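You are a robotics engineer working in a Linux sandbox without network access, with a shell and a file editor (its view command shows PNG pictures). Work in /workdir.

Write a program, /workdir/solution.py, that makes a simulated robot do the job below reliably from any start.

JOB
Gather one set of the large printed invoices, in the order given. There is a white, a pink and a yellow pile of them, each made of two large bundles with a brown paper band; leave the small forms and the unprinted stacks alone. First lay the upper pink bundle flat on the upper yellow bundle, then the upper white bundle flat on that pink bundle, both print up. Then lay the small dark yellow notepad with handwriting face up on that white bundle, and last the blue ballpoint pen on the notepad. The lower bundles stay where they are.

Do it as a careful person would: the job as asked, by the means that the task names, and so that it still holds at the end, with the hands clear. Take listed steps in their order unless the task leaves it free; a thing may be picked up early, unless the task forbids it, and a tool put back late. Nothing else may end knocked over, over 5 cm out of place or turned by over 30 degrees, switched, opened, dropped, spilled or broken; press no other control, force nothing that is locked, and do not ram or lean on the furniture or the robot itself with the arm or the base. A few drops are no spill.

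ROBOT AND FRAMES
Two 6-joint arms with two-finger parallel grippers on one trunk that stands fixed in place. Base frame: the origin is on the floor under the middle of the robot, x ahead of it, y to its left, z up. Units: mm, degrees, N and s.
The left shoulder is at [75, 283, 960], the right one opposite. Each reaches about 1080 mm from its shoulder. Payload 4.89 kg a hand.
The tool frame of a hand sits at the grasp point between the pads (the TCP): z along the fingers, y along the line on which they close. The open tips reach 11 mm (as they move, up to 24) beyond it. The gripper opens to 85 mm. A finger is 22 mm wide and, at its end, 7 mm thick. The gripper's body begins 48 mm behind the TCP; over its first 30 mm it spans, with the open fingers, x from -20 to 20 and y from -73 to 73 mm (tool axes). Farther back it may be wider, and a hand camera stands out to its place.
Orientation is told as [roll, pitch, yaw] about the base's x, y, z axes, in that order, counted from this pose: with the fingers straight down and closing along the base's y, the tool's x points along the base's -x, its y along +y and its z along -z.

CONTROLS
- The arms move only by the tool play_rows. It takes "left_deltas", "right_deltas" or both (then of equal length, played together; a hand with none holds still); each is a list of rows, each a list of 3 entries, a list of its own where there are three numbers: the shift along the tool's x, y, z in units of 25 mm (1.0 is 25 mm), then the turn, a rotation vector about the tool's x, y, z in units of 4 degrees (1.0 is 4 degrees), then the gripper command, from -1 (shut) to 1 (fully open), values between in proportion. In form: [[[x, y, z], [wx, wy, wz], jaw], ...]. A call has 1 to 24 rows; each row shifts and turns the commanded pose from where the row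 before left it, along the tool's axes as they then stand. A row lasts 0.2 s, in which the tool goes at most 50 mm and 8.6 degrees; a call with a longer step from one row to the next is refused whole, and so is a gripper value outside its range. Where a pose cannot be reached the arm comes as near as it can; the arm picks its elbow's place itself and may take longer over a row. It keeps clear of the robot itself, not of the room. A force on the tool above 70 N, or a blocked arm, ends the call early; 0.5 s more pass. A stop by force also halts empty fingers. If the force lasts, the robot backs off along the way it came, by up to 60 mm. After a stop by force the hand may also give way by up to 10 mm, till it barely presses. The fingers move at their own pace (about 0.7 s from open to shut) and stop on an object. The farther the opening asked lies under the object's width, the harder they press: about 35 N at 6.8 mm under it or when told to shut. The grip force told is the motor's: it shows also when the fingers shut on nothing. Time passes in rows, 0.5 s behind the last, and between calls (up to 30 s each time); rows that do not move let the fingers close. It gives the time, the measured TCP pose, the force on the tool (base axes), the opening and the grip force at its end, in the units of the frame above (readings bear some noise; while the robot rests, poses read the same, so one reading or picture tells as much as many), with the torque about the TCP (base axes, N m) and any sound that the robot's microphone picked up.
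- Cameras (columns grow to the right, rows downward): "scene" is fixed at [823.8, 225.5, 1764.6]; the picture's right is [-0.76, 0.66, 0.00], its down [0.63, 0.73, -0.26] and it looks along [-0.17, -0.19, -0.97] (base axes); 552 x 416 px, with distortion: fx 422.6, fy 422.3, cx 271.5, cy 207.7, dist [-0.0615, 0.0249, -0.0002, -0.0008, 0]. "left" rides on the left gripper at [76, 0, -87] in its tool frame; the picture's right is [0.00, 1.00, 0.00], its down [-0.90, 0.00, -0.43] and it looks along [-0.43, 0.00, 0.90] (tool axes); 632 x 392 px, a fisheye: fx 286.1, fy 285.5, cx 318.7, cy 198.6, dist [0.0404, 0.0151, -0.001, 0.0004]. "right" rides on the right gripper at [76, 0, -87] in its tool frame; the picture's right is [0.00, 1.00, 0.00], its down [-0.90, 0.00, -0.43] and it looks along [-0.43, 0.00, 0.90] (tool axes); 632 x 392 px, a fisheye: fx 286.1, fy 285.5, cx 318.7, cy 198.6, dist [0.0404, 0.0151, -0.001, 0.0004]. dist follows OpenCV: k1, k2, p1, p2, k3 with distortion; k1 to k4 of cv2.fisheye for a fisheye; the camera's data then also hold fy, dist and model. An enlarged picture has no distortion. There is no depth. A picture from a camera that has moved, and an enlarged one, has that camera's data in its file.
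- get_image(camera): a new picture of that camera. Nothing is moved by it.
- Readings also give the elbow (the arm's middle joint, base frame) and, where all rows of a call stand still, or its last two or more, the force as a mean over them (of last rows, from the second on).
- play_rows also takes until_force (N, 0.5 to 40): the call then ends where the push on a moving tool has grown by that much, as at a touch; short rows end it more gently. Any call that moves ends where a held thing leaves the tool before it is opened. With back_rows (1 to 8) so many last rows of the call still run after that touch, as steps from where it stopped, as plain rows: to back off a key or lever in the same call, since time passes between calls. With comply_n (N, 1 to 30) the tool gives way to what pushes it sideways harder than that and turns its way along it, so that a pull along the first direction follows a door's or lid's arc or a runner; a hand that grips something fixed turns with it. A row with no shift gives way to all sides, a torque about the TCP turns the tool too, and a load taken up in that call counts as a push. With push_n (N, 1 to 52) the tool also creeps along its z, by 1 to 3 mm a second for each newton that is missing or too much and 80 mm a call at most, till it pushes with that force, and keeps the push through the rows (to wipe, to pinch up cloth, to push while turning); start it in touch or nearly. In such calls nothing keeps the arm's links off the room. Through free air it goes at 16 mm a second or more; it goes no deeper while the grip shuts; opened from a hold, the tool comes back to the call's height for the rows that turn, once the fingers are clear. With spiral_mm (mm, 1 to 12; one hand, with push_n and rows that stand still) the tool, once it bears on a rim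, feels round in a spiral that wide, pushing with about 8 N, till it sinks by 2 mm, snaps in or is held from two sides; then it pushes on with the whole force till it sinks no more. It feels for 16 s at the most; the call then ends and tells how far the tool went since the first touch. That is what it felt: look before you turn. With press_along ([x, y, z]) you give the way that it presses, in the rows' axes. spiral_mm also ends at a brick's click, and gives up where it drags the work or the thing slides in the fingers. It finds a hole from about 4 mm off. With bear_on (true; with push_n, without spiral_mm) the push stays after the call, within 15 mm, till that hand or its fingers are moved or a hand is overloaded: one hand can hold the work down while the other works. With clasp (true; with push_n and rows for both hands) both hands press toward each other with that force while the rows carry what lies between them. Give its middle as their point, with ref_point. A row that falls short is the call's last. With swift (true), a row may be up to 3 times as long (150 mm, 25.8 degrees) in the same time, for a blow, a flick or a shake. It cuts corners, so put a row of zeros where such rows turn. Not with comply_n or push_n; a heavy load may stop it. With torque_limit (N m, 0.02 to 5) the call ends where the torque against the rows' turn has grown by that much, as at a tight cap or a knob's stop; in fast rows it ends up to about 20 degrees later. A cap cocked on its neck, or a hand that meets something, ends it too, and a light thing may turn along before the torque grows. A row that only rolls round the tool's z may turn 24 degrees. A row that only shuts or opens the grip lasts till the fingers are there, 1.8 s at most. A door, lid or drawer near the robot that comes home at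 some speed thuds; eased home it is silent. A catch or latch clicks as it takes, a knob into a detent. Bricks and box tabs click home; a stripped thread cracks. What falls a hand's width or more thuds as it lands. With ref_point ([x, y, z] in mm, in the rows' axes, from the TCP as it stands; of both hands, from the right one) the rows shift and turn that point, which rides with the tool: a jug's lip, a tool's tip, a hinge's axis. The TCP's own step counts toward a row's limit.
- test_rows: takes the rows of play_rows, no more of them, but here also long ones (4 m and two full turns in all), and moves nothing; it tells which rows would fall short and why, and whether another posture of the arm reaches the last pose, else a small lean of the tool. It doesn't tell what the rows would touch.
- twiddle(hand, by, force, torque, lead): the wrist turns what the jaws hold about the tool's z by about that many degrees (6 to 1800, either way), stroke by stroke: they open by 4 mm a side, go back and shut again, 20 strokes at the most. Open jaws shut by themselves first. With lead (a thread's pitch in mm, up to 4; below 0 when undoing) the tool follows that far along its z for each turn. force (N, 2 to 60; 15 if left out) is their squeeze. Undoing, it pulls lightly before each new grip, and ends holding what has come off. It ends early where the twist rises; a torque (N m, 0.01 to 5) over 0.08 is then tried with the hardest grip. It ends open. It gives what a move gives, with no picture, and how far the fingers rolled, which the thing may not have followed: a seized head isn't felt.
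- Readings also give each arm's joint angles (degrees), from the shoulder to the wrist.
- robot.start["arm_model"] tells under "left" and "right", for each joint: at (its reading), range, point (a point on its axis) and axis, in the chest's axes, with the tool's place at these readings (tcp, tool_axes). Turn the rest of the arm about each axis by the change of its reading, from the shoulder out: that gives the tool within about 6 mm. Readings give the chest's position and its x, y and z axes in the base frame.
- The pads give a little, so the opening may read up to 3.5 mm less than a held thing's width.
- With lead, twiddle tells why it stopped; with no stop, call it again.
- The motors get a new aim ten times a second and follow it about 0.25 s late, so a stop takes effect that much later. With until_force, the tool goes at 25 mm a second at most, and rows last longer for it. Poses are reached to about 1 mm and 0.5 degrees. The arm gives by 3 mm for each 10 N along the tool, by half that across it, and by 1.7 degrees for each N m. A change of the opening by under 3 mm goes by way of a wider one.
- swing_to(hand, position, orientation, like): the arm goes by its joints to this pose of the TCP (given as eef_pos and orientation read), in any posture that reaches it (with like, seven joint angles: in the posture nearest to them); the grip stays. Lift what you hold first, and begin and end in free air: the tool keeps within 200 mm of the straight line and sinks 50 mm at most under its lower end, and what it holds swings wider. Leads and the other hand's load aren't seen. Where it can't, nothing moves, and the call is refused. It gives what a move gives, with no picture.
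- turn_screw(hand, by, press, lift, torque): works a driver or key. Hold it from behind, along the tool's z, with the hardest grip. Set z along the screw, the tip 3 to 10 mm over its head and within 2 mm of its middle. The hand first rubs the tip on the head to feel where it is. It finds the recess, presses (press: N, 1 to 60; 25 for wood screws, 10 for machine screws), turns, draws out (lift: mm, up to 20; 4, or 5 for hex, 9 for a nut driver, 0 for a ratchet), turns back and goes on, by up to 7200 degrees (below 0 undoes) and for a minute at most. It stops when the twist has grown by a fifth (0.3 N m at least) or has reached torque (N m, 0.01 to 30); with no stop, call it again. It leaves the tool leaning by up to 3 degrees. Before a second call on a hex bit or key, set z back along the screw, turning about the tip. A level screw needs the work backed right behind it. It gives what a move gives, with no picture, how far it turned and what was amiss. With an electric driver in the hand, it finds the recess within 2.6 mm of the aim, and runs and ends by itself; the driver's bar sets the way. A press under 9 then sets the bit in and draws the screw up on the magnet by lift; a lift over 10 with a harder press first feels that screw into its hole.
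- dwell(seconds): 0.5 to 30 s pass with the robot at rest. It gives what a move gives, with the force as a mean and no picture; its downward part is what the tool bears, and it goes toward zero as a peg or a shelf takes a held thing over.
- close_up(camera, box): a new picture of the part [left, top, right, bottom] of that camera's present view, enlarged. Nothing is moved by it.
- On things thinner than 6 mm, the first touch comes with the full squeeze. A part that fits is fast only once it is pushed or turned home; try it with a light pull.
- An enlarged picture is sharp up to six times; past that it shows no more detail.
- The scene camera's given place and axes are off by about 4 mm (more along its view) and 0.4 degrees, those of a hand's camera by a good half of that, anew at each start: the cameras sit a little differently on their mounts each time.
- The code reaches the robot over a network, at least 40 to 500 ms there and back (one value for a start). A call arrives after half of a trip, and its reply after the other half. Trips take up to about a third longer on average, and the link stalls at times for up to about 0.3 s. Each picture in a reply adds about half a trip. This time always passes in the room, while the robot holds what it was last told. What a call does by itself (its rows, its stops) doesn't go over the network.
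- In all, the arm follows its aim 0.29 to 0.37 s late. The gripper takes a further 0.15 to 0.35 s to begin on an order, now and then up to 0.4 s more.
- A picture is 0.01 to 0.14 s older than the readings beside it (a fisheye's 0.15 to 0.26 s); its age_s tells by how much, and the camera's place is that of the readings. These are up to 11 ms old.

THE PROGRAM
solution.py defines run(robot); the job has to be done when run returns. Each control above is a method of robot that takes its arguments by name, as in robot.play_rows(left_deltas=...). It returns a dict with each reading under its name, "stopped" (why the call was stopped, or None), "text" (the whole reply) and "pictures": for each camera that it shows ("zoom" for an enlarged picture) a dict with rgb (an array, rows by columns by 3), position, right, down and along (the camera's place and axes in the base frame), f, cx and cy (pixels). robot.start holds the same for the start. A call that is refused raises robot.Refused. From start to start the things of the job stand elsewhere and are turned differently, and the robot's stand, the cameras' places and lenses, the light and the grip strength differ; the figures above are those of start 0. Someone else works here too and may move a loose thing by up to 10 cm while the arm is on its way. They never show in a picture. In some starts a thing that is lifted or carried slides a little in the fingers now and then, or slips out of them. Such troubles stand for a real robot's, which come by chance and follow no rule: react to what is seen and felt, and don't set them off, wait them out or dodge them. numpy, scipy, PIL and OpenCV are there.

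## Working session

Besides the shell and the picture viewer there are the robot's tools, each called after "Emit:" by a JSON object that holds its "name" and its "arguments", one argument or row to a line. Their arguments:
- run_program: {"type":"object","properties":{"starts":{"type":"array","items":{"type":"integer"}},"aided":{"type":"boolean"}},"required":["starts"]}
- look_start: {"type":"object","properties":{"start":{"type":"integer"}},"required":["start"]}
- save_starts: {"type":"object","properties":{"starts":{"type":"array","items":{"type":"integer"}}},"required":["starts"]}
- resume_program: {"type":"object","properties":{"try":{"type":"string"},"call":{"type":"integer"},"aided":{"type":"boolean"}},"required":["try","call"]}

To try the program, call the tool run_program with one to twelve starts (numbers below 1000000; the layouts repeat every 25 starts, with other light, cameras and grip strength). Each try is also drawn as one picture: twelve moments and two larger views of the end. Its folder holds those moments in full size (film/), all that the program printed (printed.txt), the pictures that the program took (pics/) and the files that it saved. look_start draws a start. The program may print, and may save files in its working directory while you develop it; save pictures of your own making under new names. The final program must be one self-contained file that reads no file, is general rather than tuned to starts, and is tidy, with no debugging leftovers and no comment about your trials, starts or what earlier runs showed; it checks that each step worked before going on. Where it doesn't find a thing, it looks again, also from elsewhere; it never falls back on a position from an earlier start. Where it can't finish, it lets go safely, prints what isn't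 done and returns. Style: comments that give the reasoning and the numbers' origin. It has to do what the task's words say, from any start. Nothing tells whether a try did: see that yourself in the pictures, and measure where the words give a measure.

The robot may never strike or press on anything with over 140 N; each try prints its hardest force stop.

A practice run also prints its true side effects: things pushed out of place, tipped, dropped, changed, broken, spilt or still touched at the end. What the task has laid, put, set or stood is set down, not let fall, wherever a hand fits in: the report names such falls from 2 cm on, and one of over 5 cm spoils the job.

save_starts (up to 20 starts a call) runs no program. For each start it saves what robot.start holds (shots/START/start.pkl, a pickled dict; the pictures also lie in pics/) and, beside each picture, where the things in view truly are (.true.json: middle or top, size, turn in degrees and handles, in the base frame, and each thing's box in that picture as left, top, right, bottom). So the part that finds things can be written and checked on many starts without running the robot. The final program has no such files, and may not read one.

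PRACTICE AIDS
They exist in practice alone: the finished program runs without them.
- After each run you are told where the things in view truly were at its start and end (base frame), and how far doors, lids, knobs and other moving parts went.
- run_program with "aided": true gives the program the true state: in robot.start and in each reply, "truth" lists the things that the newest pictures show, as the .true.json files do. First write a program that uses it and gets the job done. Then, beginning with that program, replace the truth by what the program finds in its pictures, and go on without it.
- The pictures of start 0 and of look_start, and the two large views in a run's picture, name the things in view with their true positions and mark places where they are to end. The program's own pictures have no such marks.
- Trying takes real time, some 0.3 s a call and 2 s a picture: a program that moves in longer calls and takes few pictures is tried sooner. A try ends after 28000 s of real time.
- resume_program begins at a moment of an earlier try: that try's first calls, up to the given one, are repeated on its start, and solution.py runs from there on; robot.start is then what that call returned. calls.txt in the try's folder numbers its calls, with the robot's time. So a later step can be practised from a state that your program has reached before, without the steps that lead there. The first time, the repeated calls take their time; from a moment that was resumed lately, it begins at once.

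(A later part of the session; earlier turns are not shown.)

```bash
cd /workdir; cat dev/a_job.py
```

```text
# ---------------------------------------------------------------- the job

ATTEMPTS = 8
# Joint angles from the second on. For a level hand the wrist is flipped, to stay above the table.
LEVEL_POSTURE = [10, 0, 110, 90, -90, -90]
DOWN_POSTURE = [10, 0, 90, 100, 90, 0]
SET_STAND_OFF = 34.0        # TCP before a pile's edge at setting down: 24 mm of finger and 10 to spare


@dataclass(frozen=True)
class Handling:
    """How a flat thing is looked at and slid."""
    view: float         # camera distance at which it fills the part of the picture above the fingers
    push: float         # fingertip push that drags it but not what lies under it
    spread: float       # opening for sliding: wide enough to steer it, narrow enough to stay on it
    press_at: float     # how far behind its middle to press, so that it cannot tip over the edge
    jut: float          # how far it is slid out; its middle stays well behind the edge


def handling(kind):
    if kind.banded:
        return Handling(view=450, push=12, spread=85, press_at=0, jut=78)
    return Handling(view=330, push=6, spread=50, press_at=15, jut=40)


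@dataclass(frozen=True)
class Approach:
    """How the level hand comes up to the edge over which a thing juts out."""
    stand_off: float    # TCP before that edge at the pinch, to keep the lower finger off what is below
    opening: float      # opening on the way in
    dips: tuple         # nose-down angles on the way in; they keep the wrist off the robot's stand
    lift: float         # how far the thing is lifted at least
    headroom: float     # carrying height over the place where it goes


# The piles lie at the table's edge, so the hand stays in front of them and can carry low.
AT_A_PILE = Approach(stand_off=44, opening=50, dips=(36, 20), lift=14, headroom=14)
# Farther back the whole hand, some 50 mm in radius, must pass over them.
BEHIND_THE_PILES = Approach(stand_off=37, opening=24, dips=(0, 0), lift=25, headroom=65)


class Job:
    def __init__(self, robot):
        self.robot = robot
        readings = dict(robot.start)
        self.arms = [Arm(robot, readings, hand) for hand in ("left", "right")]
        self.guide, self.carrier = self.arms
        self.picture = None     # the newest picture from a hand
        self.places = {}        # where each thing was last seen, felt or put
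        self.piles = {}         # each pile as it stood at first
        self.left_behind = []   # lower bundles that have come to light; they look like the upper ones
        self.supports = []      # the flat things that others can lie on, with their heights
        self.tried_grips = []   # where the pen has been gripped so far
        self.kept_off = None    # the arm that last tried for the pen and did not get down to it
        self.set_down = None    # the thing last set down; one that only fell into its place is laid again

    # ------------------------------------------------------------ moving about

    def parking_pose(self, arm, level):
        """The guide waits straight ahead of its shoulder, whose housing is then least in the way of
        a level hand. The other arm waits turned outward, clear of all the guide's views."""
        azimuth = 0.0 if arm is self.guide else 40.0 * arm.sign
        position = arm.base + turn("z", azimuth) @ np.array([500.0, -60.0 * arm.sign, 150.0])
        return position, arm.lying_level(azimuth, 45) if level else pointing_down(azimuth)

    def park(self, arm):
        arm.travel(*self.parking_pose(arm, arm.is_level))

    def set_posture(self, arm, level):
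        self.park(arm)
        if arm.is_level != level:
            like = [arm.read("joint angles")[0]] + (LEVEL_POSTURE if level else DOWN_POSTURE)
            arm.swing(*self.parking_pose(arm, level), like)
            arm.is_level = level

    def make_guide(self, arm):
        if arm is not self.guide:
            self.set_posture(arm, level=False)
            self.guide, self.carrier = self.carrier, self.guide
            self.park(self.carrier)

    def check_hold(self, arm, kind):
        """The pads give by up to 3.5 mm."""
        if not kind.thickness - 3.5 < arm.read("grip_width") < kind.thickness + 4:
            raise Trouble(f"the {kind.name} is not in the hand")

    def pinch(self, arm, kind):
        self.set_down = None
        arm.set_jaws(0.0)
        self.check_hold(arm, kind)

    def withdraw(self):
        """After a mishap: set down what a hand still holds, let go and get clear."""
        for arm in self.arms:
            try:
                if arm.opening == 0:
                    if arm.read("grip_width") > 2:
                        arm.feel(arm.aim - UP * 130, 5.0)
                    arm.set_jaws(30.0)
                if arm.is_level and arm.aim[2] < TRAVEL_HEIGHT - 20:
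                    azimuth = bearing(arm.aim_axes[:, 2])
                    dipped = arm.lying_level(azimuth, AT_A_PILE.dips[0])
                    arm.move(arm.aim - heading(azimuth) * 55 + UP * 8, dipped, opening=50.0, speed=60)
            except Trouble as trouble:
                print(trouble)
            try:
                arm.move(flat(arm.aim) + UP * max(arm.aim[2], TRAVEL_HEIGHT), speed=100)
                self.park(arm)
            except Trouble as trouble:
                print(trouble)

    # ------------------------------------------------------------ looking

    def snap(self, camera):
        return Picture(order(self.robot, "get_image", camera=camera)["pictures"][camera], camera != "scene")

    def look(self, point, distance, roll=0.0):
        """Picture a point with the guide's camera, from as nearly above as the arm's reach allows.
        The point is put 10 degrees off the tool's axis, midway between the fingers and the
        picture's upper edge."""
        arm = self.guide
        for tilt in range(0, 60, 5):
            axes = pointing_down(arm.toward(point), tilt) @ turn("z", roll)
            position = point - axes @ (turn("y", -10) @ UP * distance + CAMERA_ON_HAND)
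            if arm.reaches(position, axes):
                arm.travel(position, axes, min(TRAVEL_HEIGHT, position[2]), opening=85.0)
                self.picture = self.snap(arm.hand)
                return self.picture
        raise Trouble(f"the {arm.hand} hand cannot look at {np.round(point)}")

    def spot(self, picture, kind, centre, radius):
        """The thing near a point in one picture, or None."""
        if kind is PEN:
            pen = find_pen(picture, flat(centre) + UP * self.pen_height(centre), radius)
            return pen and replace(pen, top=picture.at_height(pen.top, self.pen_height(pen.top)))
        for slab in find_slabs(picture, kind, centre, radius):
            if not any(norm(flat(slab.top - lower.top)) < 20 and slab.top[2] < lower.top[2] + 7
                       for lower in self.left_behind):
                return slab
        return None

    def places_to_look(self, kind):
        """Points to look at, each with a roll of the hand: where the thing was last, also from two
        other sides (glare and what hides it change), where the scene camera sees it, then all
        over the desk."""
        last = self.places.get(kind)
        if last:
            yield from ((last.top, roll) for roll in (0, 60, -60))
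        self.park(self.guide)
        scene = self.snap("scene")
        sure = self.spot(scene, kind, WORK_MIDDLE, 600)
        if sure:
            yield from ((sure.top, roll) for roll in (0, 60))
        elif kind is not PEN:
            yield from ((slab.top, 0) for _, slab in likely_slabs(scene, kind, WORK_MIDDLE, 600)[:2])
        for roll in (0, 70):
            for y in (130, -130, 390, -390):
                for x in (130, -100):
                    yield WORK_MIDDLE + np.array([x, y, 0]), roll

    def locate(self, kind):
        """Find the thing with the guide's camera, and look again until it is where the look was aimed."""
        distance = handling(kind).view
        for point, roll in self.places_to_look(kind):
            try:
                found = self.spot(self.look(point, distance, roll), kind, point, 190)
                for _ in range(3):
                    if found and norm(found.top - point) > 20:
                        point = found.top
                        found = self.spot(self.look(point, distance, roll), kind, point, 130)
            except Trouble as trouble:
                print(trouble)
                continue
            if found:
                self.places[kind] = found
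                return found
        raise Trouble(f"the {kind.name} is nowhere to be seen")

    def survey(self):
        """Find the three piles and share out the work between the arms."""
        first_picture = Picture(self.robot.start["pictures"]["scene"], False)
        for arm in self.arms:
            self.park(arm)
        for kind in (WHITE, YELLOW, PINK):
            self.places[kind] = self.piles[kind] = (self.spot(first_picture, kind, WORK_MIDDLE, 600)
                                                    or self.locate(kind))
        # A level hand cannot work close to its own shoulder, so the farther arm carries.
        self.make_guide(self.arms[int(self.piles[WHITE].top[1] + self.piles[YELLOW].top[1] < 0)])
        self.set_posture(self.carrier, level=True)
        for kind in (WHITE, PINK, YELLOW):
            # The scene camera is good to 20 mm. Beyond that, the upper bundle has been moved since
            # and no longer tells where its pile is.
            if norm(flat(self.locate(kind).top - self.piles[kind].top)) < 30:
                self.piles[kind] = self.places[kind]
            else:
                self.piles[kind] = self.piles[kind].at_height(self.places[kind].top[2])
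        self.supports = [self.places[YELLOW]]

    # ------------------------------------------------------------ bundles and notepad

    def slide(self, kind, slab, goal, seen_twice=False):
        """Drag the thing toward the goal with two fingertips. Returns it as it is then seen to lie."""
        arm, way = self.guide, handling(kind)
        start = slab.top + slab.axis * way.press_at
        end = flat(goal.top) + UP * start[2] + goal.axis * way.press_at
        end += (end - start) * 2 / max(norm(end - start), 10)       # the arm's give costs 2 mm
        for tilt in range(0, 50, 5):
            axes = pointing_down(arm.toward(start), tilt)
            # A tilted finger, 22 mm wide, touches with a corner.
            offset = UP * 11 * np.sin(np.radians(tilt)) - axes[:, 2] * tip_reach(way.spread)
            if all(arm.reaches(point + offset + UP * up, axes) for point in (start, end) for up in (0, 170)):
                break
        arm.travel(start + offset + UP * 32, axes, opening=way.spread, exact=True)
        if not arm.feel(start + offset - UP * 24, 3.0, speed=25):
            raise Trouble(f"the fingers did not meet the {kind.name}")
        height = (arm.position - offset)[2]
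        # If it has been moved since the look, the planned stroke might drag it over the edge.
        if not seen_twice and has_moved(self.picture, self.snap(arm.hand), slab.at_height(height)):
            arm.move(arm.aim + UP * 25, speed=100)
            seen = self.locate(kind)
            return seen if norm(flat(seen.top - slab.top)) > 10 else self.slide(kind, seen, goal, seen_twice=True)
        arm.aim = flat(start + offset) + UP * arm.position[2]
        twist = turn("z", wrap(goal.yaw - slab.yaw, 180))
        arm.rub(flat(end + twist @ offset) + UP * arm.aim[2], twist @ axes, way.push)
        self.places[kind] = goal.at_height(height)
        arm.move(arm.aim + UP * 25, speed=100)
        # The felt height is better than the seen one, and in a slanted view it betters the place too.
        slab = self.locate(kind)
        if abs(slab.top[2] - height) < 12:
            self.places[kind] = replace(slab, top=self.picture.at_height(slab.top, height))
        return self.places[kind]

    def support_of(self, kind, slab):
        """What the thing lies on, over whose front edge it can be made to jut out, and the approach."""
        if kind is NOTEPAD:
            for stack in find_slabs(self.picture, BLANK_STACK, slab.top - UP * kind.thickness, 190, 0):
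                if stack.covers(slab.top):
                    return stack, BEHIND_THE_PILES
        pile = min(self.piles.values(), key=lambda pile: norm(flat(pile.top - slab.top)))
        # A thing that has slipped from the hand may lie across the gap between two piles.
        if not replace(pile, width=pile.width + 80).covers(slab.top):
            raise Trouble(f"the {kind.name} lies where no finger can get under it")
        return pile, AT_A_PILE

    def slide_out(self, kind, slab):
        """Make the thing jut out toward the robot. Returns it, how far it juts out, and the approach."""
        way, (support, _) = handling(kind), self.support_of(kind, slab)
        for _ in range(4):
            # Square to the edge, and within the support's width.
            play = (support.width - kind.width) / 2 + 5
            aside = np.clip((slab.top - support.top) @ support.side, -play, play)
            top = support.front + support.side * aside + support.axis * (kind.depth / 2 - way.jut)
            slab = self.slide(kind, slab, replace(slab, top=top, yaw=support.yaw))
            support, approach = self.support_of(kind, slab)
            jut = (support.front - slab.front) @ support.axis
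            if abs(jut - way.jut) < 0.12 * way.jut and abs(wrap(slab.yaw - support.yaw, 180)) < 4:
                lower = support.at_height(slab.top[2] - kind.thickness)
                if not any(other.covers(lower.top) for other in self.supports):
                    self.supports.append(lower)
                    self.left_behind += [lower] * kind.banded
                return slab, jut, approach
        raise Trouble(f"the {kind.name} does not slide out")

    def way_in(self, grip, yaw, slant, depth, dips):
        """Three poses of the level hand, from clear of an edge to a grip that deep behind it."""
        arm, azimuth = self.carrier, yaw + slant
        back = heading(azimuth) / np.cos(np.radians(slant))
        # The tips reach 24 mm beyond the TCP. A dipped hand has drawn the lower one back already,
        # but must rise to keep the upper one off the paper.
        clear = grip - back * (depth + 24) + UP * 8 if dips[0] else grip - back * (depth + 40)
        return [(clear, arm.lying_level(azimuth, dips[0])),
                (grip - back * 8, arm.lying_level(azimuth, dips[1])), (grip, arm.lying_level(azimuth))]

    def plan_carry(self, grip, release, yaws, depth, height, way):
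        """The level hand's slant, its way in to the grip and its way out from the release. Coming
        in from the arm's own side keeps the wrist off its singular pose and off the robot's
        stand; a plan that would also work 6 mm nearer to the robot is preferred."""
        arm = self.carrier
        at = lambda pose, z: (flat(pose[0]) + UP * z, pose[1])
        for margins, slant in product(((6, 0), (0,)), -arm.sign * np.array([15, 25, 30, 20, 35, 0])):
            inward = self.way_in(grip, yaws[0], slant, depth, way.dips)
            outward = self.way_in(release, yaws[1], slant, depth, AT_A_PILE.dips)[::-1]
            path = [at(inward[0], TRAVEL_HEIGHT), *inward, at(inward[2], height),
                    at(outward[0], height), *outward, at(outward[2], TRAVEL_HEIGHT)]
            if all(arm.can_follow([(position - heading(0) * margin, axes) for position, axes in path])
                   for margin in margins):
                return slant, inward, outward
        raise Trouble("the level hand has no way to carry")

    def carry(self, kind, slab, jut, way, target):
        """Pinch the part that juts out, and set the thing down on the target, jutting out again."""
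        arm = self.carrier
        depth = jut - way.stand_off
        grip = slab.front + slab.axis * depth - UP * kind.thickness / 2
        release = target.front - target.axis * SET_STAND_OFF + UP * kind.thickness / 2
        height = max(grip[2] + way.lift, release[2] + way.headroom)
        self.park(self.guide)
        slant, inward, outward = self.plan_carry(grip, release, (slab.yaw, target.yaw), depth, height, way)

        arm.travel(*inward[0], opening=way.opening, exact=True)
        if arm.feel(inward[1][0], 6.0, inward[1][1], speed=25) or arm.feel(grip, 6.0, inward[2][1], speed=25):
            if norm(arm.position - grip) > 6:
                raise Trouble(f"something is in the way at the {kind.name}")
            arm.move(flat(arm.aim - slab.axis * 2) + UP * grip[2], inward[2][1], speed=25)
        self.pinch(arm, kind)
        try:
            arm.move(flat(grip) + UP * height, inward[2][1], speed=40, exact=True)
            arm.move(flat(release) + UP * height, outward[0][1], speed=100)
            arm.move(release + UP * 8, speed=40, exact=True)
            self.check_hold(arm, kind)
            if not arm.feel(release - UP * 14, 5.0, speed=12):
                raise Trouble(f"there is nothing under the {kind.name} to set it on")
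        finally:
            yaw = bearing(arm.axes[:, 2]) - slant
            top = arm.position + heading(yaw) * (kind.depth / 2 - depth) + UP * kind.thickness / 2
            self.places[kind] = replace(slab, top=top, yaw=yaw)
        self.set_down = kind
        arm.set_jaws(30.0)
        lift = UP * (arm.aim[2] - release[2])
        arm.follow([(position + lift, axes) for position, axes in outward[1:]], opening=50.0, speed=60)
        self.park(arm)

    def slide_home(self, kind, slab, target):
        """Square the thing on the target, and check that it lies directly on it."""
        for _ in range(4):
            if norm(flat(slab.top - target.top)) < 5 and abs(wrap(slab.yaw - target.yaw, 180)) < 2.5:
                break
            slab = self.slide(kind, slab, replace(slab, top=target.top, yaw=target.yaw))
        if norm(flat(slab.top - target.top)) > 15 or abs(slab.top[2] - kind.thickness - target.top[2]) > 8:
            raise Trouble(f"the {kind.name} does not lie flat and square")

    def lay_flat(self, kind, under):
        target = self.places[under]
        slab = self.locate(kind)
        if self.set_down is not kind or not target.covers(slab.top):
            self.carry(kind, *self.slide_out(kind, slab), target)
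            slab = self.locate(kind)
        self.slide_home(kind, slab, target)
        self.supports.append(self.places[kind])

    # ------------------------------------------------------------ the pen

    def pen_height(self, point):
        """Height of the axis of a pen that lies at the point."""
        table = np.mean([lower.top[2] for lower in self.left_behind]) - PINK.thickness
        return max([table] + [slab.top[2] for slab in self.supports if slab.covers(point)]) + PEN.thickness / 2

    def inspect_pen(self):
        """Look from three sides. That shows the room round the pen, and the errors of the camera's
        mount, which turn with the hand, largely cancel in the mean."""
        pen = self.locate(PEN)
        pictures, sightings = [self.picture], [pen]
        for roll in (-80, 80):
            pictures.append(self.look(pen.top, 250, roll))
            sightings.append(self.spot(self.picture, PEN, pen.top, 30))
        sightings = [seen for seen in sightings if seen and norm(seen.top - pen.top) < 10]
        pen = replace(pen, top=np.mean([seen.top for seen in sightings], axis=0),
                      yaw=pen.yaw + np.mean([wrap(seen.yaw - pen.yaw, 180) for seen in sightings]))
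        return pen, Room(pictures, pen, self.supports)

    def pen_release(self, along, tilt, notepad, height):
        """The pose that lays a pen so held on the notepad's middle, as nearly lengthwise as the
        arm reaches, or None."""
        for askew, lean, end in product((0, 10, -10, 20, -20, 30, -30, 40, -40), (0, 12, -12), (90, -90)):
            pen = Slab(notepad.top + UP * PEN.thickness / 2, notepad.yaw + end + askew, PEN.depth, PEN.width)
            position, axes = pen_grip(pen, along, tilt, lean)
            if self.guide.reaches(flat(position) + UP * height, axes):
                return position, axes
        return None

    def pen_grips(self, pen, room, height):
        """The grips in reach as (cost, pose, along, tilt), the one with the most room first. Where
        there is room anyway, an upright grip near the middle is preferred. Beyond 40 mm from the
        middle a pad may pinch the conical tip and shoot the pen away; beyond a lean of 12 degrees
        the upper finger would no longer reach below the pen's widest part."""
        grips = []
        for end, along, tilt, lean in product((0, 180), range(-40, 41, 8), range(-40, 41, 5), (0, 6, -6, 12, -12)):
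            position, axes = pen_grip(replace(pen, yaw=pen.yaw + end), along, tilt, lean)
            if self.guide.reaches(flat(position) + UP * height, axes):
                cost = room.crowding(position, axes) + 0.003 * abs(along) + 0.002 * abs(tilt) + 0.002 * lean ** 2
                cost += sum(np.exp(-norm(position - tried) / 12) for tried in self.tried_grips) / 4
                grips.append((cost, (position, axes), along, tilt))
        return sorted(grips, key=lambda grip: grip[0])

    def pen_route(self, grip, release, notepad, height):
        """Up, over the flat piles to 250 mm beside the notepad, and from there down a slope. A pen
        that slips on that way lands where it can be picked up, and does not fall far onto the stack."""
        position, axes = release
        beside = position + notepad.side * np.clip((grip[0] - position) @ notepad.side, -250, 250)
        return self.guide.route(grip, (flat(beside) + UP * height, axes), height) + [(position + UP * 10, axes)]

    def plan_pen(self, pen, room, notepad, height):
        """The best grip from which the arm gets to the notepad, and its release."""
        arm = self.guide
        for _, grip, along, tilt in self.pen_grips(pen, room, height)[:200]:
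            release = self.pen_release(along, tilt, notepad, height)
            if release and arm.can_follow(arm.route((arm.aim, arm.aim_axes), grip, height)
                                          + self.pen_route(grip, release, notepad, height)):
                return grip, release
        raise Trouble("the hand cannot reach both the pen and the notepad")

    def plan_nudge(self, pen, room, height):
        """The stroke that leads to the best grip, up to 20 mm aside and 120 mm lengthwise, with the
        pose for pressing on the pen's crest; or None where no stroke promises a better grip."""
        def cost_after(stroke):
            grips = self.pen_grips(replace(pen, top=pen.top + stroke), room, height)
            return grips[0][0] if grips else np.inf

        length, parts = plane(pen.top, pen.yaw, PEN.depth / 2, 0, 5.0), np.linspace(0.5, 1, 5)[:, None]
        plans = [(cost_after(0) - 0.1, None)]
        for along, aside in product(range(-120, 121, 40), range(-20, 21, 10)):
            stroke = pen.axis * along + pen.side * aside
            press = (room.clearance(length + parts * stroke).min() >= 3     # it may graze a wall
                     and self.pen_press(pen, stroke, room, height))
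            if press:
                plans.append((cost_after(stroke) + 0.002 * norm(stroke), (stroke, *press)))
        return min(plans, key=lambda plan: plan[0])[1]

    def pen_press(self, pen, stroke, room, height):
        """The pose with the most room for pressing on the pen through a stroke, or None. Turned
        across the pen, the hand is 40 mm wide, not 130, so it gets in close beside a wall."""
        # Aside, the pen rolls half as far as the finger goes, so it begins ahead of the fingertip's middle.
        crest = pen.top + UP * PEN.thickness - pen.side * (stroke @ pen.side) / 5
        presses = []
        for end, tilt, lean in product((90, -90), (-10, 0, 10), range(-35, 36, 5)):
            position, axes = pen_grip(replace(pen, top=crest, yaw=pen.yaw + end), 0, tilt, lean)
            if all(self.guide.reaches(flat(position + stroke * part) + UP * height, axes) for part in (0, 1)):
                gap = min(room.gaps(position + stroke * part, axes).min() for part in (0, 0.25, 0.5, 0.75, 1))
                if gap > 0:
                    presses.append((0.1 * (abs(lean) + abs(tilt)) - min(gap, 12), (position, axes)))
        return min(presses, key=lambda press: press[0])[1] if presses else None

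    def nudge_pen(self, stroke, position, axes, height):
        """Move the pen under the shut fingertips. It is 10 mm thick: a touch 5 mm early is
        something else, and 8 mm late the fingers have missed it."""
        arm = self.guide
        arm.travel(flat(position) + UP * height, axes, height, opening=4.0, exact=True)
        if arm.feel(position - UP * 10, 2.5, speed=25) and -8 < arm.position[2] - position[2] < 5:
            arm.aim = flat(position) + UP * arm.position[2]
            arm.rub(arm.aim + stroke, axes, 4.0)
        arm.move(flat(arm.aim) + UP * height, speed=60)

    def take_pen(self, position, axes, height):
        arm = self.guide
        self.tried_grips.append(position)       # should the step be begun again, another grip is tried
        arm.travel(flat(position) + UP * height, axes, height, opening=PEN_OPENING, exact=True)
        arm.feel(position - UP * 5, 3.0, speed=25)
        if arm.position[2] > position[2] + 5:
            raise Trouble("the fingers do not get down to the pen")
        self.kept_off = None
        # The lower finger of a leaning hand rises as it shuts by 5 mm; the hand follows it down.
        arm.aim = flat(position) + UP * (arm.position[2] - 5 * abs(axes[2, 1]))
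        self.pinch(arm, PEN)

    def carry_pen(self, pen, route, release):
        """Bring the pen to the notepad and set it down. It weighs too little to be felt, so the
        camera checks that it stays level: a hanging end would plough the stack away. At 9 degrees
        an end hangs 17 mm low at most, half the room that the slope leaves it."""
        arm, (lift, *over, slope) = self.guide, route
        gripped, position, axes = self.snap(arm.hand), arm.position, arm.axes
        tips = position + axes[:, 2] * tip_reach(PEN.width)
        try:
            for poses, speed in (([lift], 60), (over, 130)):
                arm.follow(poses, speed=speed)
                self.check_hold(arm, PEN)
                if abs(pen_tipping(gripped, self.snap(arm.hand), pen, tips, axes[:, 1])) >= 9:
                    raise Trouble("the pen has tipped in the fingers")
            arm.move(*slope, speed=130, exact=True)
            self.check_hold(arm, PEN)
            if not arm.feel(release[0] - UP * 8, 2.5, speed=12):
                raise Trouble("there is nothing under the pen to set it on")
        finally:
            middle = arm.position + arm.axes @ axes.T @ (pen.top - position)
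            self.places[PEN] = replace(pen, top=flat(middle) + UP * self.pen_height(middle))
        self.set_down = PEN
        arm.aim = arm.aim + UP      # eases the push, so that the opening fingers do not scrape
        arm.set_jaws(30.0)
        arm.move(arm.aim + UP * 60, speed=60)

    def pen_is_laid(self, pen, notepad):
        return notepad.covers(pen.top, -25) and notepad.covers([pen.front, 2 * pen.top - pen.front], 12).all()

    def lay_pen(self, _, under):
        notepad, pen = self.places[under], self.locate(PEN)
        if self.set_down is PEN and self.pen_is_laid(pen, notepad):
            return
        # The pen goes in one hand all the way. Take the arm whose longer reach is the shorter,
        # unless that one has just failed to get down to the pen.
        arm = min((arm for arm in self.arms if arm is not self.kept_off),
                  key=lambda arm: max(norm(flat(end.top - arm.base)) for end in (pen, notepad)))
        self.kept_off = arm
        self.make_guide(arm)
        # The tips reach 24 mm beyond the TCP; they keep 25 mm over all that the pen may swing across.
        height = 49 + max(slab.top[2] for slab in self.supports
                          if slab.covers(notepad.top) or slab.covers(pen.top, 120))
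        for nudges_left in (4, 3, 2, 1, 0):
            pen, room = self.inspect_pen()
            grip, release = self.plan_pen(pen, room, notepad, height)
            # The fingers need their opening's 5 mm a side, and the camera may be 3 mm off.
            nudge = nudges_left and room.gaps(*grip).min() < 8 and self.plan_nudge(pen, room, height)
            if not nudge:
                break
            self.nudge_pen(*nudge, height)
        self.take_pen(*grip, height)
        self.carry_pen(pen, self.pen_route(grip, release, notepad, height), release)
        if not self.pen_is_laid(self.locate(PEN), self.locate(under)):
            raise Trouble("the pen does not lie on the notepad")

    # ------------------------------------------------------------ all together

    def persist(self, action, *arguments):
        """Each step begins by looking, so after a mishap it can simply be begun again."""
        for _ in range(ATTEMPTS):
            try:
                return action(*arguments)
            except Trouble as trouble:
                print(trouble)
                self.withdraw()
        raise Trouble(f"no success in {ATTEMPTS} attempts")


def run(robot):
    job = Job(robot)
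    steps = [(job.lay_flat, PINK, YELLOW), (job.lay_flat, WHITE, PINK),
             (job.lay_flat, NOTEPAD, WHITE), (job.lay_pen, PEN, NOTEPAD)]
    try:
        job.persist(job.survey)
        while steps:
            job.persist(*steps[0])
            steps.pop(0)
        job.withdraw()
        print("The set is gathered.")
    except Trouble as trouble:
        print(f"Stopped: {trouble}. Not done:",
              "; ".join(f"{kind.name} on {under.name}" for _, kind, under in steps))
```

```bash
cd /workdir; cat dev/a_base.py dev/a_pic.py dev/a_see.py dev/a_pen.py
```

```text
"""Gather one set of invoices: pink on yellow, white on pink, notepad on white, pen on notepad.

A bundle (letter size) and the notepad are far wider than the gripper and lie flat, so they are
moved the way a person does it with one hand: two fingertips slide the top one until it juts out
over the edge of its pile, a level hand pinches the part that juts out, carries it low and sets
it down jutting out again (the lower finger needs that room), and the fingertips slide it home.
One arm, the guide, points down: it looks and slides. The other, the carrier, lies level.
All lengths are in mm, angles in degrees, forces in N, in the robot's base frame.
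"""
from dataclasses import dataclass, replace
from itertools import product

import cv2
import numpy as np
from scipy import ndimage
from scipy.spatial.transform import Rotation

UP = np.array([0.0, 0.0, 1.0])
TOOL_DOWN = np.diag([-1.0, 1.0, -1.0])      # tool axes at orientation [0, 0, 0]
CAMERA_ON_HAND = np.array([76.0, 0.0, -87.0])
WORK_MIDDLE = np.array([780.0, 0.0, 800.0])  # where both arms reach on a desk; pictures give the true heights
TRAVEL_HEIGHT = 930.0                        # a TCP this high clears stacks of paper on a desk


class Trouble(Exception):
    """A step did not work out."""


def order(robot, control, **arguments):
    """Call one of the robot's controls. A refusal is trouble like any other."""
    try:
        return getattr(robot, control)(**arguments)
    except robot.Refused as refusal:
        raise Trouble(f"{control} was refused: {refusal}") from None


# ---------------------------------------------------------------- geometry

def heading(angle):
    return np.array([np.cos(np.radians(angle)), np.sin(np.radians(angle)), 0.0])


def bearing(vector):
    return float(np.degrees(np.arctan2(vector[1], vector[0])))


def wrap(angle, period=360.0):
    return (angle + period / 2) % period - period / 2


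def turn(axis, angle):
    return Rotation.from_euler(axis, angle, degrees=True).as_matrix()


def flat(vector):
    return np.array([vector[0], vector[1], 0.0])


def norm(vector):
    return float(np.linalg.norm(vector))


def pointing_down(azimuth, tilt=0.0):
    """Tool axes with the fingers down, their tips swung toward the azimuth by the tilt."""
    return turn("z", azimuth) @ turn("y", -tilt) @ TOOL_DOWN


@dataclass
class Slab:
    """A flat rectangular thing: the middle of its top face, and the bearing of its depth axis,
    which is the axis that points away from the robot when the thing lies as wanted."""
    top: np.ndarray
    yaw: float
    depth: float
    width: float

    @property
    def axis(self):
        return heading(self.yaw)

    @property
    def side(self):
        return heading(self.yaw + 90)

    @property
    def front(self):
        """The middle of the edge that faces the robot."""
        return self.top - self.axis * self.depth / 2

    def at_height(self, z):
        return replace(self, top=flat(self.top) + UP * z)

    def covers(self, points, margin=0.0):
        offset = np.asarray(points) - self.top
        return ((np.abs(offset @ self.axis) < self.depth / 2 + margin)
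                & (np.abs(offset @ self.side) < self.width / 2 + margin))


# ---------------------------------------------------------------- arms

def tip_reach(opening):
    """How far the fingertips reach beyond the TCP: 11 mm wide open, 24 shut, on the arc of a
    57 mm link whose pivot lies 5 mm outside the shut pad's joint."""
    return float(np.sqrt(57.0 ** 2 - (opening / 2 - 5) ** 2) - 32.7)


class Arm:
    """One arm. Rows go on from the commanded pose, not the measured one, so that pose is kept."""

    def __init__(self, robot, readings, hand):
        self.robot, self.readings, self.hand = robot, readings, hand
        self.sign = 1.0 if hand == "left" else -1.0
        self.opening = 85.0
        self.is_level = False
        model = robot.start["arm_model"][hand]
        joints, axes = np.array(model["point"]), np.array(model["axis"])
        self.base = joints[0] + robot.start["chest position"]
        in_plane = lambda v: norm(v - axes[1] * (v @ axes[1]))
        self.span = in_plane(joints[3] - joints[1]) + in_plane(joints[4] - joints[3])
        self.offset = abs((joints[5] - joints[0]) @ axes[1])
        self.wrist_link = abs((joints[6] - joints[5]) @ axes[5])
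        self.hand_length = abs((model["tcp"] - joints[5]) @ axes[6])
        self.adopt()

    def read(self, name):
        return np.array(self.readings[f"{self.hand}_{name}"], float)

    @property
    def position(self):
        return self.read("eef_pos")

    @property
    def axes(self):
        return Rotation.from_euler("xyz", self.read("orientation"), degrees=True).as_matrix() @ TOOL_DOWN

    def adopt(self):
        """Take the measured pose as the commanded one, as the robot does after a stop."""
        self.aim, self.aim_axes = self.position, self.axes

    def toward(self, point):
        """Bearing of the plane in which the arm stands when it works at the point."""
        line = flat(point - self.base)
        return bearing(line) + self.sign * np.degrees(np.arcsin(min(1.0, self.offset / norm(line))))

    def roll(self, position, axes):
        """How far a hand that points down is turned out of the arm's plane."""
        return wrap(bearing(axes[:, 1]) - 90 - self.toward(position))

    def reaches(self, position, axes):
        """Whether the pose is in reach with the wrist in its downward posture and the elbow still
        bent by some 25 degrees (97.5 % of the span), short of which the arm tracks badly. The
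        last joint turns 175 degrees either way."""
        wrist = position - axes[:, 2] * self.hand_length
        normal = heading(self.toward(wrist) + 90)
        link = np.cross(axes[:, 2], normal)
        inner = wrist - self.wrist_link * link / norm(link) - self.base
        return norm(inner - normal * (inner @ normal)) < 0.975 * self.span and abs(self.roll(position, axes)) < 145

    def _rows(self, poses):
        rows, position, axes = [], self.aim, self.aim_axes
        for new_position, new_axes in poses:
            shift = axes.T @ (new_position - position) / 25
            twist = Rotation.from_matrix(axes.T @ new_axes).as_rotvec(degrees=True) / 4
            rows.append([shift.tolist(), twist.tolist(), float(self.opening / 42.5 - 1)])
            position, axes = new_position, new_axes
        return rows

    def _line(self, position, axes, speed, eased, start=None):
        """Poses 0.2 s apart on a straight line; eased ones start and end slowly."""
        origin, origin_axes = start or (self.aim, self.aim_axes)
        twist = Rotation.from_matrix(origin_axes.T @ axes).as_rotvec()
        seconds = max(norm(position - origin) / speed, np.degrees(norm(twist)) / min(40.0, speed / 2))
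        count = max(1, int(np.ceil(seconds / 0.2)))
        steps = np.r_[0.5, np.ones(count - 1), 0.5] if eased else np.ones(count)
        return [(origin + (position - origin) * part,
                 origin_axes @ Rotation.from_rotvec(twist * part).as_matrix())
                for part in np.cumsum(steps) / steps.sum()]

    def _play(self, poses, **options):
        """Play poses, 24 to a call. Returns why the robot stopped early, or None."""
        for first in range(0, len(poses), 24):
            part = poses[first:first + 24]
            reply = order(self.robot, "play_rows", **{f"{self.hand}_deltas": self._rows(part)}, **options)
            self.readings.update(reply)
            self.aim, self.aim_axes = part[-1]
            if reply["stopped"]:
                self.adopt()
                return reply["stopped"]
        return None

    def follow(self, poses, opening=None, speed=240.0, exact=False):
        """Go through free air by straight lines from pose to pose, and check the arrival."""
        if opening is not None:
            self.opening = opening
        path = [(self.aim, self.aim_axes)]
        for position, axes in poses:
            path += self._line(position, axes, speed, True, path[-1])
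        goal = path[-1]
        stopped = self._play(path[1:] + [goal] * 2)
        if stopped and "held thing" in stopped and self.opening > 0:
            # Open fingers that were splayed on paper count as holding it, so leaving it is no loss.
            return self.follow(poses, speed=speed, exact=exact)
        if not stopped and (0 if exact else 6) < norm(self.position - goal[0]) < 25:
            self.adopt()        # take out what is left between the aim and the true pose
            stopped = self._play([goal] * 2)
        if stopped or norm(self.position - goal[0]) > 8:
            self.adopt()
            raise Trouble(f"the {self.hand} hand did not get to {np.round(goal[0])} ({stopped or 'out of reach'})")

    def move(self, position, axes=None, **options):
        self.follow([(position, self.aim_axes if axes is None else axes)], **options)

    def feel(self, position, force, axes=None, speed=20.0):
        """Go slowly toward a pose until the push grows by the force. Returns whether it touched."""
        axes = self.aim_axes if axes is None else axes
        touched = bool(self._play(self._line(position, axes, speed, False), until_force=force))
        if norm(self.position - self.aim) > 8:      # it was out of reach
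            self.adopt()
        return touched

    def rest(self, rows=4):
        """Stand still. The force that comes with this is a mean, not a single reading."""
        self._play([(self.aim, self.aim_axes)] * rows)
        return self.read("force")

    def set_jaws(self, opening):
        """Open or shut on the spot: 0.75 s at most to begin, 0.7 s to travel."""
        self.opening = opening
        self.rest(6)
        return float(self.read("grip_width"))

    def rub(self, position, axes, push):
        """Press down with the push and slide along a line; still rows first let the push build."""
        poses = self._line(position, axes, 35.0, True)
        while poses:
            part, poses = poses[:19], poses[19:]
            self._play([(self.aim, self.aim_axes)] * 3 + part + [part[-1]] * 2,
                       push_n=push, press_along=(self.aim_axes.T @ -UP).tolist())
        self.aim = flat(self.aim) + UP * self.position[2]

    def route(self, origin, goal, height):
        """The poses that lead from one pose to another: up to the height, over, and down."""
        (start, start_axes), (end, end_axes) = origin, goal
        if norm(flat(end - start)) < 30 and norm(end_axes - start_axes) < 0.3:
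            return [goal]
        height = max(height, min(start[2], end[2]))
        stops = [(flat(start) + UP * height, start_axes)] if start[2] < height - 1 else []
        twist = self.roll(*goal) - self.roll(*origin)
        if not self.is_level and abs(twist) > 130:
            # The short way round may pass the last joint's limit, so turn by halves. Halfway the
            # hand may lean any way, which is in reach up to some 700 mm from the shoulder.
            middle = flat(start + end) / 2 + UP * height
            middle -= heading(self.toward(middle)) * max(0.0, norm(flat(middle - self.base)) - 700)
            stops.append((middle, turn("z", twist / 2 + self.toward(middle) - self.toward(start)) @ start_axes))
        if end[2] < height - 1:
            stops.append((flat(end) + UP * height, end_axes))
        return stops + [goal]

    def travel(self, position, axes, height=TRAVEL_HEIGHT, **options):
        self.follow(self.route((self.aim, self.aim_axes), (position, axes), height), **options)

    def can_follow(self, poses):
        reply = order(self.robot, "test_rows", **{f"{self.hand}_deltas": self._rows(poses)})
        return "fall short" not in reply["text"]

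    def swing(self, position, axes, like):
        """Change the arm's posture on the way to a pose."""
        orientation = Rotation.from_matrix(axes @ TOOL_DOWN.T).as_euler("xyz", degrees=True)
        self.readings.update(order(self.robot, "swing_to", hand=self.hand, position=position.tolist(),
                                   orientation=orientation.tolist(), like=like))
        self.adopt()

    def lying_level(self, azimuth, dip=0.0):
        """Tool axes with the jaws closing vertically and the camera toward the robot's middle."""
        return turn("z", azimuth) @ turn("y", dip - 90) @ turn("z", 90 * self.sign) @ TOOL_DOWN


# ---------------------------------------------------------------- pictures

class Picture:
    """A camera's picture, white-balanced, with the means to sample it at points in space."""

    def __init__(self, data, on_hand):
        self.data, self.on_hand = data, on_hand
        self.position = np.array(data["position"], float)
        self.frame = np.array([data["right"], data["down"], data["along"]], float)
        # The table and the white paper are the commonest bright and nearly grey colour of any
        # view, so that colour is made white. What is brighter still is cut off at the level where
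        # the first channel clips, which keeps overexposed paper white too.
        rgb = np.asarray(data["rgb"], np.float32) / 255
        red, blue, light = tints(rgb[::2, ::2].reshape(-1, 3))
        counts, edges, _ = np.histogram2d(red, blue, 31, [[-0.155, 0.155]] * 2, weights=np.exp(3 * light))
        peak = np.unravel_index(ndimage.gaussian_filter(counts, 2.0).argmax(), counts.shape)
        gains = np.exp([-edges[peak[0]] - 0.005, 0.0, -edges[peak[1]] - 0.005]).astype(np.float32)
        self.rgb = np.minimum(rgb * gains, gains.min()) / np.float32(np.percentile(np.exp(light), 85))

    def project(self, points):
        """Columns and rows of points, and whether the camera has them in view."""
        x, y, z = np.moveaxis((points - self.position) @ self.frame.T, -1, 0)
        x, y = x / np.maximum(z, 1.0), y / np.maximum(z, 1.0)
        radius = np.hypot(x, y) + 1e-9
        k, model = self.data.get("dist"), self.data.get("model")
        u, v = x, y
        if model == "fisheye":
            angle = np.arctan(radius)
            scale = angle * np.polyval([k[3], k[2], k[1], k[0], 1], angle ** 2) / radius
            u, v = x * scale, y * scale
        elif k is not None:
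            scale = np.polyval([k[4], k[1], k[0], 1], radius ** 2)
            u = x * scale + 2 * k[2] * x * y + k[3] * (radius ** 2 + 2 * x * x)
            v = y * scale + 2 * k[3] * x * y + k[2] * (radius ** 2 + 2 * y * y)
        column = self.data["f"] * u + self.data["cx"]
        row = self.data.get("fy", self.data["f"]) * v + self.data["cy"]
        rows, columns = self.rgb.shape[:2]
        seen = (z > 1) & (radius < 1.6) & (column > 1) & (column < columns - 2) & (row > 1) & (row < rows - 2)
        if self.on_hand:
            # The open fingers fill the view from 7 degrees below its axis on, but for the gap
            # between them (from the camera's place on the hand and the fingers' size).
            seen &= (y < 0.12) | ((np.abs(x) < 0.29) & (y < 0.6))
        return column, row, seen
< truncated lines 321-396 >
...per = likeness(colours, kind.tint) * seen
    yellow = paper * np.clip(-colours[1], 0, 0.7)
    parts = []
    for way in (-1, 1):
        ends = [box_mean(yellow, step, 12, kind.width - 24, way * (kind.depth / 2 + off)) for off in (-14, 14)]
        sides = [box_mean(yellow, step, kind.depth - 24, 12, 0, way * (kind.width / 2 + off)) for off in (-14, 14)]
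        parts += [np.clip((inner - outer) / 0.2 + 0.2, 0.01, 1) for inner, outer in (ends, sides)]
    return np.prod(parts, axis=0) ** (1 / 3) * box_mean(paper, step, kind.depth, kind.width)


def candidates(picture, kind, centre, radius, step=4.0):
    """Rough poses of things of the kind within the radius of a point at about their height,
    each with how well it matches, the best first. A plain rectangle matches only at its right
    size, which in a near view depends on its height."""
    found = []
    rises = (0, -35, 35) if picture.on_hand and not kind.banded else (0,)
    for yaw, rise in product(range(-90, 90, 6), rises):
        points = plane(centre + UP * rise, yaw, radius + 160, radius + 160, step)
        rgb, seen = picture.sample(points)
        score = (match_bundle if kind.banded else match_plain)(tints(rgb), seen, kind, step)
        peaks = (score == cv2.dilate(score, np.ones((15, 15)))) & (score > 0.5)
        found += [(value, Slab(point, yaw, kind.depth, kind.width))
                  for value, point in zip(score[peaks], points[peaks]) if norm(point - centre) < radius]
    kept = []
    for value, slab in sorted(found, key=lambda pair: -pair[0]):
        if all(norm(flat(picture.at_height(slab.top, other.top[2]) - other.top)) > 70 for _, other in kept):
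            kept.append((value, slab))
    return kept[:4]


def edge_profiles(picture, kind, slab, step):
    """Along the slab's depth and then along its width: how much of an edge runs across it at each
    place, with the thing's own colour behind that edge, and with it before that edge. Each 12 mm
    of edge counts 1 at most, so a faint edge along a whole side outweighs a strong one along a
    part of it."""
    rgb, seen = picture.sample(plane(slab.top, slab.yaw, slab.depth / 2 + 48, slab.width / 2 + 48, step))
    colours = tints(rgb)
    own = np.maximum(likeness(colours, kind.tint), kind.banded * likeness(colours, BAND_TINT))
    # Print and shade change the brightness only, so it counts less than the tints.
    layers = np.dstack([3 * colours[0], 2 * colours[1], 0.7 * colours[2], (0.25 + 0.75 * own) * seen])
    profiles, inset, trim = [], round(5 / step), round(58 / step)
    for image in (layers, layers.transpose(1, 0, 2)):
        smooth = cv2.blur(np.ascontiguousarray(image[:, trim:-trim], np.float32), (round(12 / step), 1))
        slope = ndimage.gaussian_filter1d(smooth[..., :3], 1.5 / step, axis=0, order=1) / step
        change = np.linalg.norm(slope, axis=-1)
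        profiles.append([(change / (change + 0.06) * np.roll(smooth[..., 3], way * inset, axis=0)).mean(axis=1)
                         for way in (-1, 1)])
    return profiles


def fit_edges(picture, kind, guess, height, doubt, step=1.5):
    """Shift, turn and scale the outline onto the picture's edges. The scale gives the height, within
    the doubt of the expected one; to stray by 60 mm costs as much as a weak edge, lest the outline
    take an edge of what lies under the thing. Returns the edges' mean strength, and the slab."""
    guess = replace(guess, top=picture.at_height(guess.top, height))
    rises = np.arange(-doubt, doubt + 1.0)
    scales = (picture.position[2] - height) / (picture.position[2] - height - rises)
    shifts = np.arange(-36, 36.1, 0.5)

    def pair(profiles, size, middle=0.0):
        """Strength of two edges that far apart, by height and by shift."""
        places = [(shifts + scales[:, None] * (middle + way * size / 2)) / step for way in (-1, 1)]
        grid = np.arange(len(profiles[0])) - (len(profiles[0]) - 1) / 2
        return sum(np.interp(place, grid, profile) for place, profile in zip(places, profiles))

    def fit_at(yaw):
        slab = replace(guess, yaw=yaw)
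        ends, sides = edge_profiles(picture, kind, slab, step)
        along, across = pair(ends, kind.depth), pair(sides, kind.width)
        if kind.banded:
            along += np.maximum(pair(ends, BAND_WIDTH, BAND_OFFSET), pair(ends, BAND_WIDTH, -BAND_OFFSET))
        totals = (along.max(axis=1) + across.max(axis=1)) / (6 if kind.banded else 4) - 0.1 * (rises / 60) ** 2
        best = totals.argmax()
        top = slab.top + slab.axis * shifts[along[best].argmax()] + slab.side * shifts[across[best].argmax()]
        return totals[best], replace(slab, top=picture.at_height(top, height + rises[best]))

    best = (0.0, guess)
    for reach, stride in ((6 if kind.banded else 15, 1.5), (0.9, 0.3)):
        best = max((fit_at(best[1].yaw + off) for off in np.arange(-reach, reach + 0.1, stride)),
                   key=lambda pair: pair[0])
    return best[0], replace(best[1], yaw=wrap(best[1].yaw, 180))


def shows_handwriting(picture, slab):
    """Whether this is dark yellow paper with ink at one end only. The small yellow forms have the
    notepad's size but print all over; the blank stack is paler and brighter. What is not yellowish
    at all, like a pen that lies on it, is left out."""
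    rgb, _ = picture.sample(plane(slab.top, slab.yaw, slab.depth / 2 - 8, slab.width / 2 - 8, 1.0))
    _, blue, light = tints(rgb)
    ink = cv2.morphologyEx(ndimage.gaussian_filter(light, 1.2), cv2.MORPH_BLACKHAT, np.ones((13, 13)))
    ink *= ~ndimage.binary_dilation(ndimage.gaussian_filter(blue, 1.2) > -0.1, iterations=8)
    first, middle, last = (third.mean() for third in np.array_split(ink, 3, axis=1))
    is_dark = np.percentile(blue, 25) + np.median(light) < -0.42     # the quartile passes over glare
    return is_dark and max(first, last) > 2 * max(middle, min(first, last))


def likely_slabs(picture, kind, centre, radius, doubt=60):
    """All that may be of the kind within the radius of a point, the most convincing first, each
    with the strength of its edges."""
    fits = [(match, *fit_edges(picture, kind, rough, centre[2], doubt))
            for match, rough in candidates(picture, kind, centre, radius)]
    return [(strength, slab) for _, strength, slab in sorted(fits, key=lambda fit: -fit[0] * fit[1])]


def find_slabs(picture, kind, centre, radius, doubt=60):
    """Those of them that surely are."""
    return [slab for strength, slab in likely_slabs(picture, kind, centre, radius, doubt)
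            if strength > kind.least_edge and (kind is not NOTEPAD or shows_handwriting(picture, slab))]


def has_moved(before, after, slab, step=2.0):
    """Whether the slab's print, band and edges in one picture match a later picture clearly better
    at some shift of up to 110 mm than within the cameras' error of 8 mm."""
    def pattern(picture, margin):
        rgb, seen = picture.sample(plane(slab.top, slab.yaw, slab.depth / 2 + margin, slab.width / 2 + margin, step))
        layers = np.dstack(tints(rgb)) * np.float32([3, 2, 1])
        detail = cv2.GaussianBlur(layers, (0, 0), 2 / step) - cv2.GaussianBlur(layers, (0, 0), 5 / step)
        valid = np.dstack([ndimage.binary_erosion(seen, iterations=round(10 / step), border_value=1)] * 3)
        return np.tanh(detail / 0.03) * valid, valid.astype(np.float32)

    (old, old_valid), (new, new_valid) = pattern(before, 8), pattern(after, 118)
    products, old_power, new_power = (cv2.matchTemplate(*pair, cv2.TM_CCORR)
                                      for pair in ((new, old), (new_valid, old ** 2), (new ** 2, old_valid)))
    match = products / np.sqrt(np.maximum(old_power * new_power, 0) + 1e4)      # small overlaps count less
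    near = np.hypot(*(np.indices(match.shape) - 110 / step)) * step <= 8
    return match[~near].max() > match[near].max() + 0.04


# ---------------------------------------------------------------- the pen and the room round it

PEN = Kind("pen", (), 137, 10, 10)      # its slab is the level plane through its axis
PEN_OPENING = 20.0          # leaves 5 mm a side, twice the hand camera's usual error


def pen_poses(picture, centre, yaws, radius, step):
    """For each yaw the best place for the pen, with how well it matches. From its middle, the
    pale blue barrel runs from -52 to 19 mm, a yellow ring to 41 and the deep blue end to 68.
    Each blue part must be bluer than the ground on both sides of it."""
    for yaw in yaws:
        points = plane(centre, yaw, radius + 70, radius + 20, step)
        rgb, seen = picture.sample(points)
        red, blue, _ = tints(rgb)
        blueness = np.maximum(blue - red + 0.1, 0) * seen
        score = np.minimum(box_mean(np.maximum(-blue, 0), step, 18, 8, 30) / 0.3, 1) ** 2
        for along, length, contrast in ((-35, 34, 0.3), (0, 34, 0.3), (55, 26, 1.0)):
            strips = [box_mean(blueness, step, length, 8, along, across) for across in (0, -12, 12)]
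            score *= np.maximum(strips[0] - np.maximum(strips[1], strips[2]), 0) / contrast
        best = np.unravel_index(score.argmax(), score.shape)
        yield score[best] ** (1 / 3), Slab(points[best], yaw, PEN.depth, PEN.width)


def find_pen(picture, centre, radius):
    """The pen within about the radius of a point at the height of its axis, or None."""
    _, pen = max(pen_poses(picture, centre, range(-180, 180, 5), radius, 2.5), key=lambda pair: pair[0])
    score, pen = max(pen_poses(picture, pen.top, pen.yaw + np.arange(-6, 6.1), 8, 0.7), key=lambda pair: pair[0])
    return pen if score > 0.3 else None


def bare_ground(picture, pen, points, step):
    """Which grid points show the pen or the smooth ground that is all of a piece with that round it."""
    rgb, seen = picture.sample(points)
    colours = ndimage.gaussian_filter(np.dstack(tints(rgb)), (1.2 / step, 1.2 / step, 0))
    on_pen = pen.covers(points, 6)
    beside = pen.covers(points, 16) & ~on_pen
    usual = np.median(colours[beside], axis=0)
    slope = np.linalg.norm(np.gradient(colours * [3, 3, 1], step, axis=(0, 1)), axis=(0, -1))
    alike = seen & (np.abs(colours - usual) < [0.08, 0.12, 0.9]).all(axis=-1) & (slope < 0.035)
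    labels, _ = ndimage.label(ndimage.binary_opening(alike, iterations=2))
    ground = np.isin(labels, labels[beside]) & (labels > 0)
    # The slope test eats some 2 mm off the ground along each edge; give that back.
    return ndimage.binary_dilation(ground, iterations=round(2 / step)) | on_pen


# The nearly shut hand in tool axes, from the middle of its fingertips, as level sections of 7 x 7
# points: (x of the middle, distance back, half size along x and y). The last is the camera.
HAND = np.array([[(middle + x * half_x, y * half_y, -back) for x, y in product(np.linspace(-1, 1, 7), repeat=2)]
                 for middle, back, half_x, half_y in
                 [(0, 0, 11, 17), (0, 19, 14, 22), (0, 37, 16, 22), (0, 50, 20, 41), (0, 62, 20, 49),
                  (0, 74, 20, 57), (0, 87, 20, 65), (0, 102, 38, 65), (76, 95, 25, 25)]])


class Room:
    """The free space round the pen. A point is free if some camera saw bare ground through it;
    all else counts as solid, up to the height of the tallest thing known."""
    STEP, HALF = 3.0, 180.0

    def __init__(self, pictures, pen, known):
        floor = pen.top[2] - PEN.thickness / 2
        centre = flat(pen.top) + UP * floor
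        columns = plane(centre, 0, self.HALF, self.HALF, self.STEP)
        levels = np.arange(0, 150, self.STEP)
        voxels = columns[:, :, None] + levels[:, None] * UP
        free = np.zeros(voxels.shape[:3], bool)
        fine, wide = 1.0, 300.0
        for picture in pictures:
            ground = bare_ground(picture, pen, plane(centre, 0, wide, wide, fine), fine)
            cells = (picture.at_height(voxels, floor) - centre + wide) / fine
            free |= ndimage.map_coordinates(ground, [cells[..., 0], cells[..., 1]], order=0)
        tallest = max(slab.top[2] for slab in known) - floor + 5
        heights = np.minimum(np.cumprod(~free, axis=2).sum(axis=2) * self.STEP, tallest)
        for slab in sorted(known, key=lambda slab: slab.top[2]):
            heights[slab.covers(columns, 4)] = slab.top[2] - floor
        solid = levels + self.STEP / 2 < heights[..., None]
        self.origin = voxels[0, 0, 0]
        self.distance = (ndimage.distance_transform_edt(~solid, self.STEP)
                         - ndimage.distance_transform_edt(solid, self.STEP))

    def clearance(self, points):
        """How far points are from anything solid; below 0 inside it."""
        cells = np.moveaxis(points - self.origin, -1, 0) / self.STEP
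        return ndimage.map_coordinates(self.distance, cells, order=1, mode="nearest")

    def gaps(self, position, axes):
        """The clearance of each section of the hand."""
        return self.clearance(position + axes[:, 2] * tip_reach(PEN.width) + HAND @ axes.T).min(axis=1)

    def crowding(self, position, axes):
        """How tight the room is for the hand: each of its sections adds 1 where it touches
        something, a tenth at 12 mm from it, and steeply more where it reaches into it."""
        return float(np.exp(-self.gaps(position, axes) / 5).sum())


def pen_grip(pen, along, tilt, lean):
    """TCP pose that pinches the pen that far from its middle, tilted along the pen and leaning
    round it, with the lowest corner of the fingertips (22 mm wide, 24 across both) on the ground."""
    rolled = Rotation.from_rotvec(pen.axis * lean, degrees=True).as_matrix()
    axes = rolled @ pointing_down(pen.yaw, tilt)
    rise = 11 * abs(axes[2, 0]) + 12 * abs(axes[2, 1]) - PEN.thickness / 2
    tips = pen.top + pen.axis * along + rolled[:, 2] * rise / rolled[2, 2]
    return tips - axes[:, 2] * tip_reach(PEN.width), axes


def pen_tipping(before, after, pen, tips, hinge):
    """By what angle the pen has turned between two pictures from the hand that holds it. It can
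    only turn about the hinge, the line between the fingertips. The right angle is the one at which
    its ring and its two ends lie along it as they did. The part in the fingers' shade is left out."""
    strip = plane(pen.top, pen.yaw, PEN.depth / 2 + 12, 4, 1.0) - tips
    lit = np.abs(strip[:, 0] @ pen.axis) > 18

    def parts(picture, angle):
        points = tips + strip @ Rotation.from_rotvec(hinge * angle, degrees=True).as_matrix().T
        rgb, _ = picture.sample(picture.position + (points - before.position) @ before.frame.T @ picture.frame)
        red, blue, _ = tints(cv2.blur(rgb, (3, 3))[lit])
        # Each limit lies just beyond the tint of any paper. The clip may glare, so the ring wins over it.
        ring_pale_deep = [(-blue - 0.8) / 0.3, (blue - red - 0.1) / 0.1, (blue - 0.3) / 0.3]
        return np.clip(np.maximum(ring_pale_deep, ring_pale_deep[0]), 0, 1).max(axis=2)

    first = parts(before, 0)
    return min(range(-60, 61, 3), key=lambda angle: ((parts(after, angle) - first) ** 2).sum() + 0.1 * abs(angle))
```

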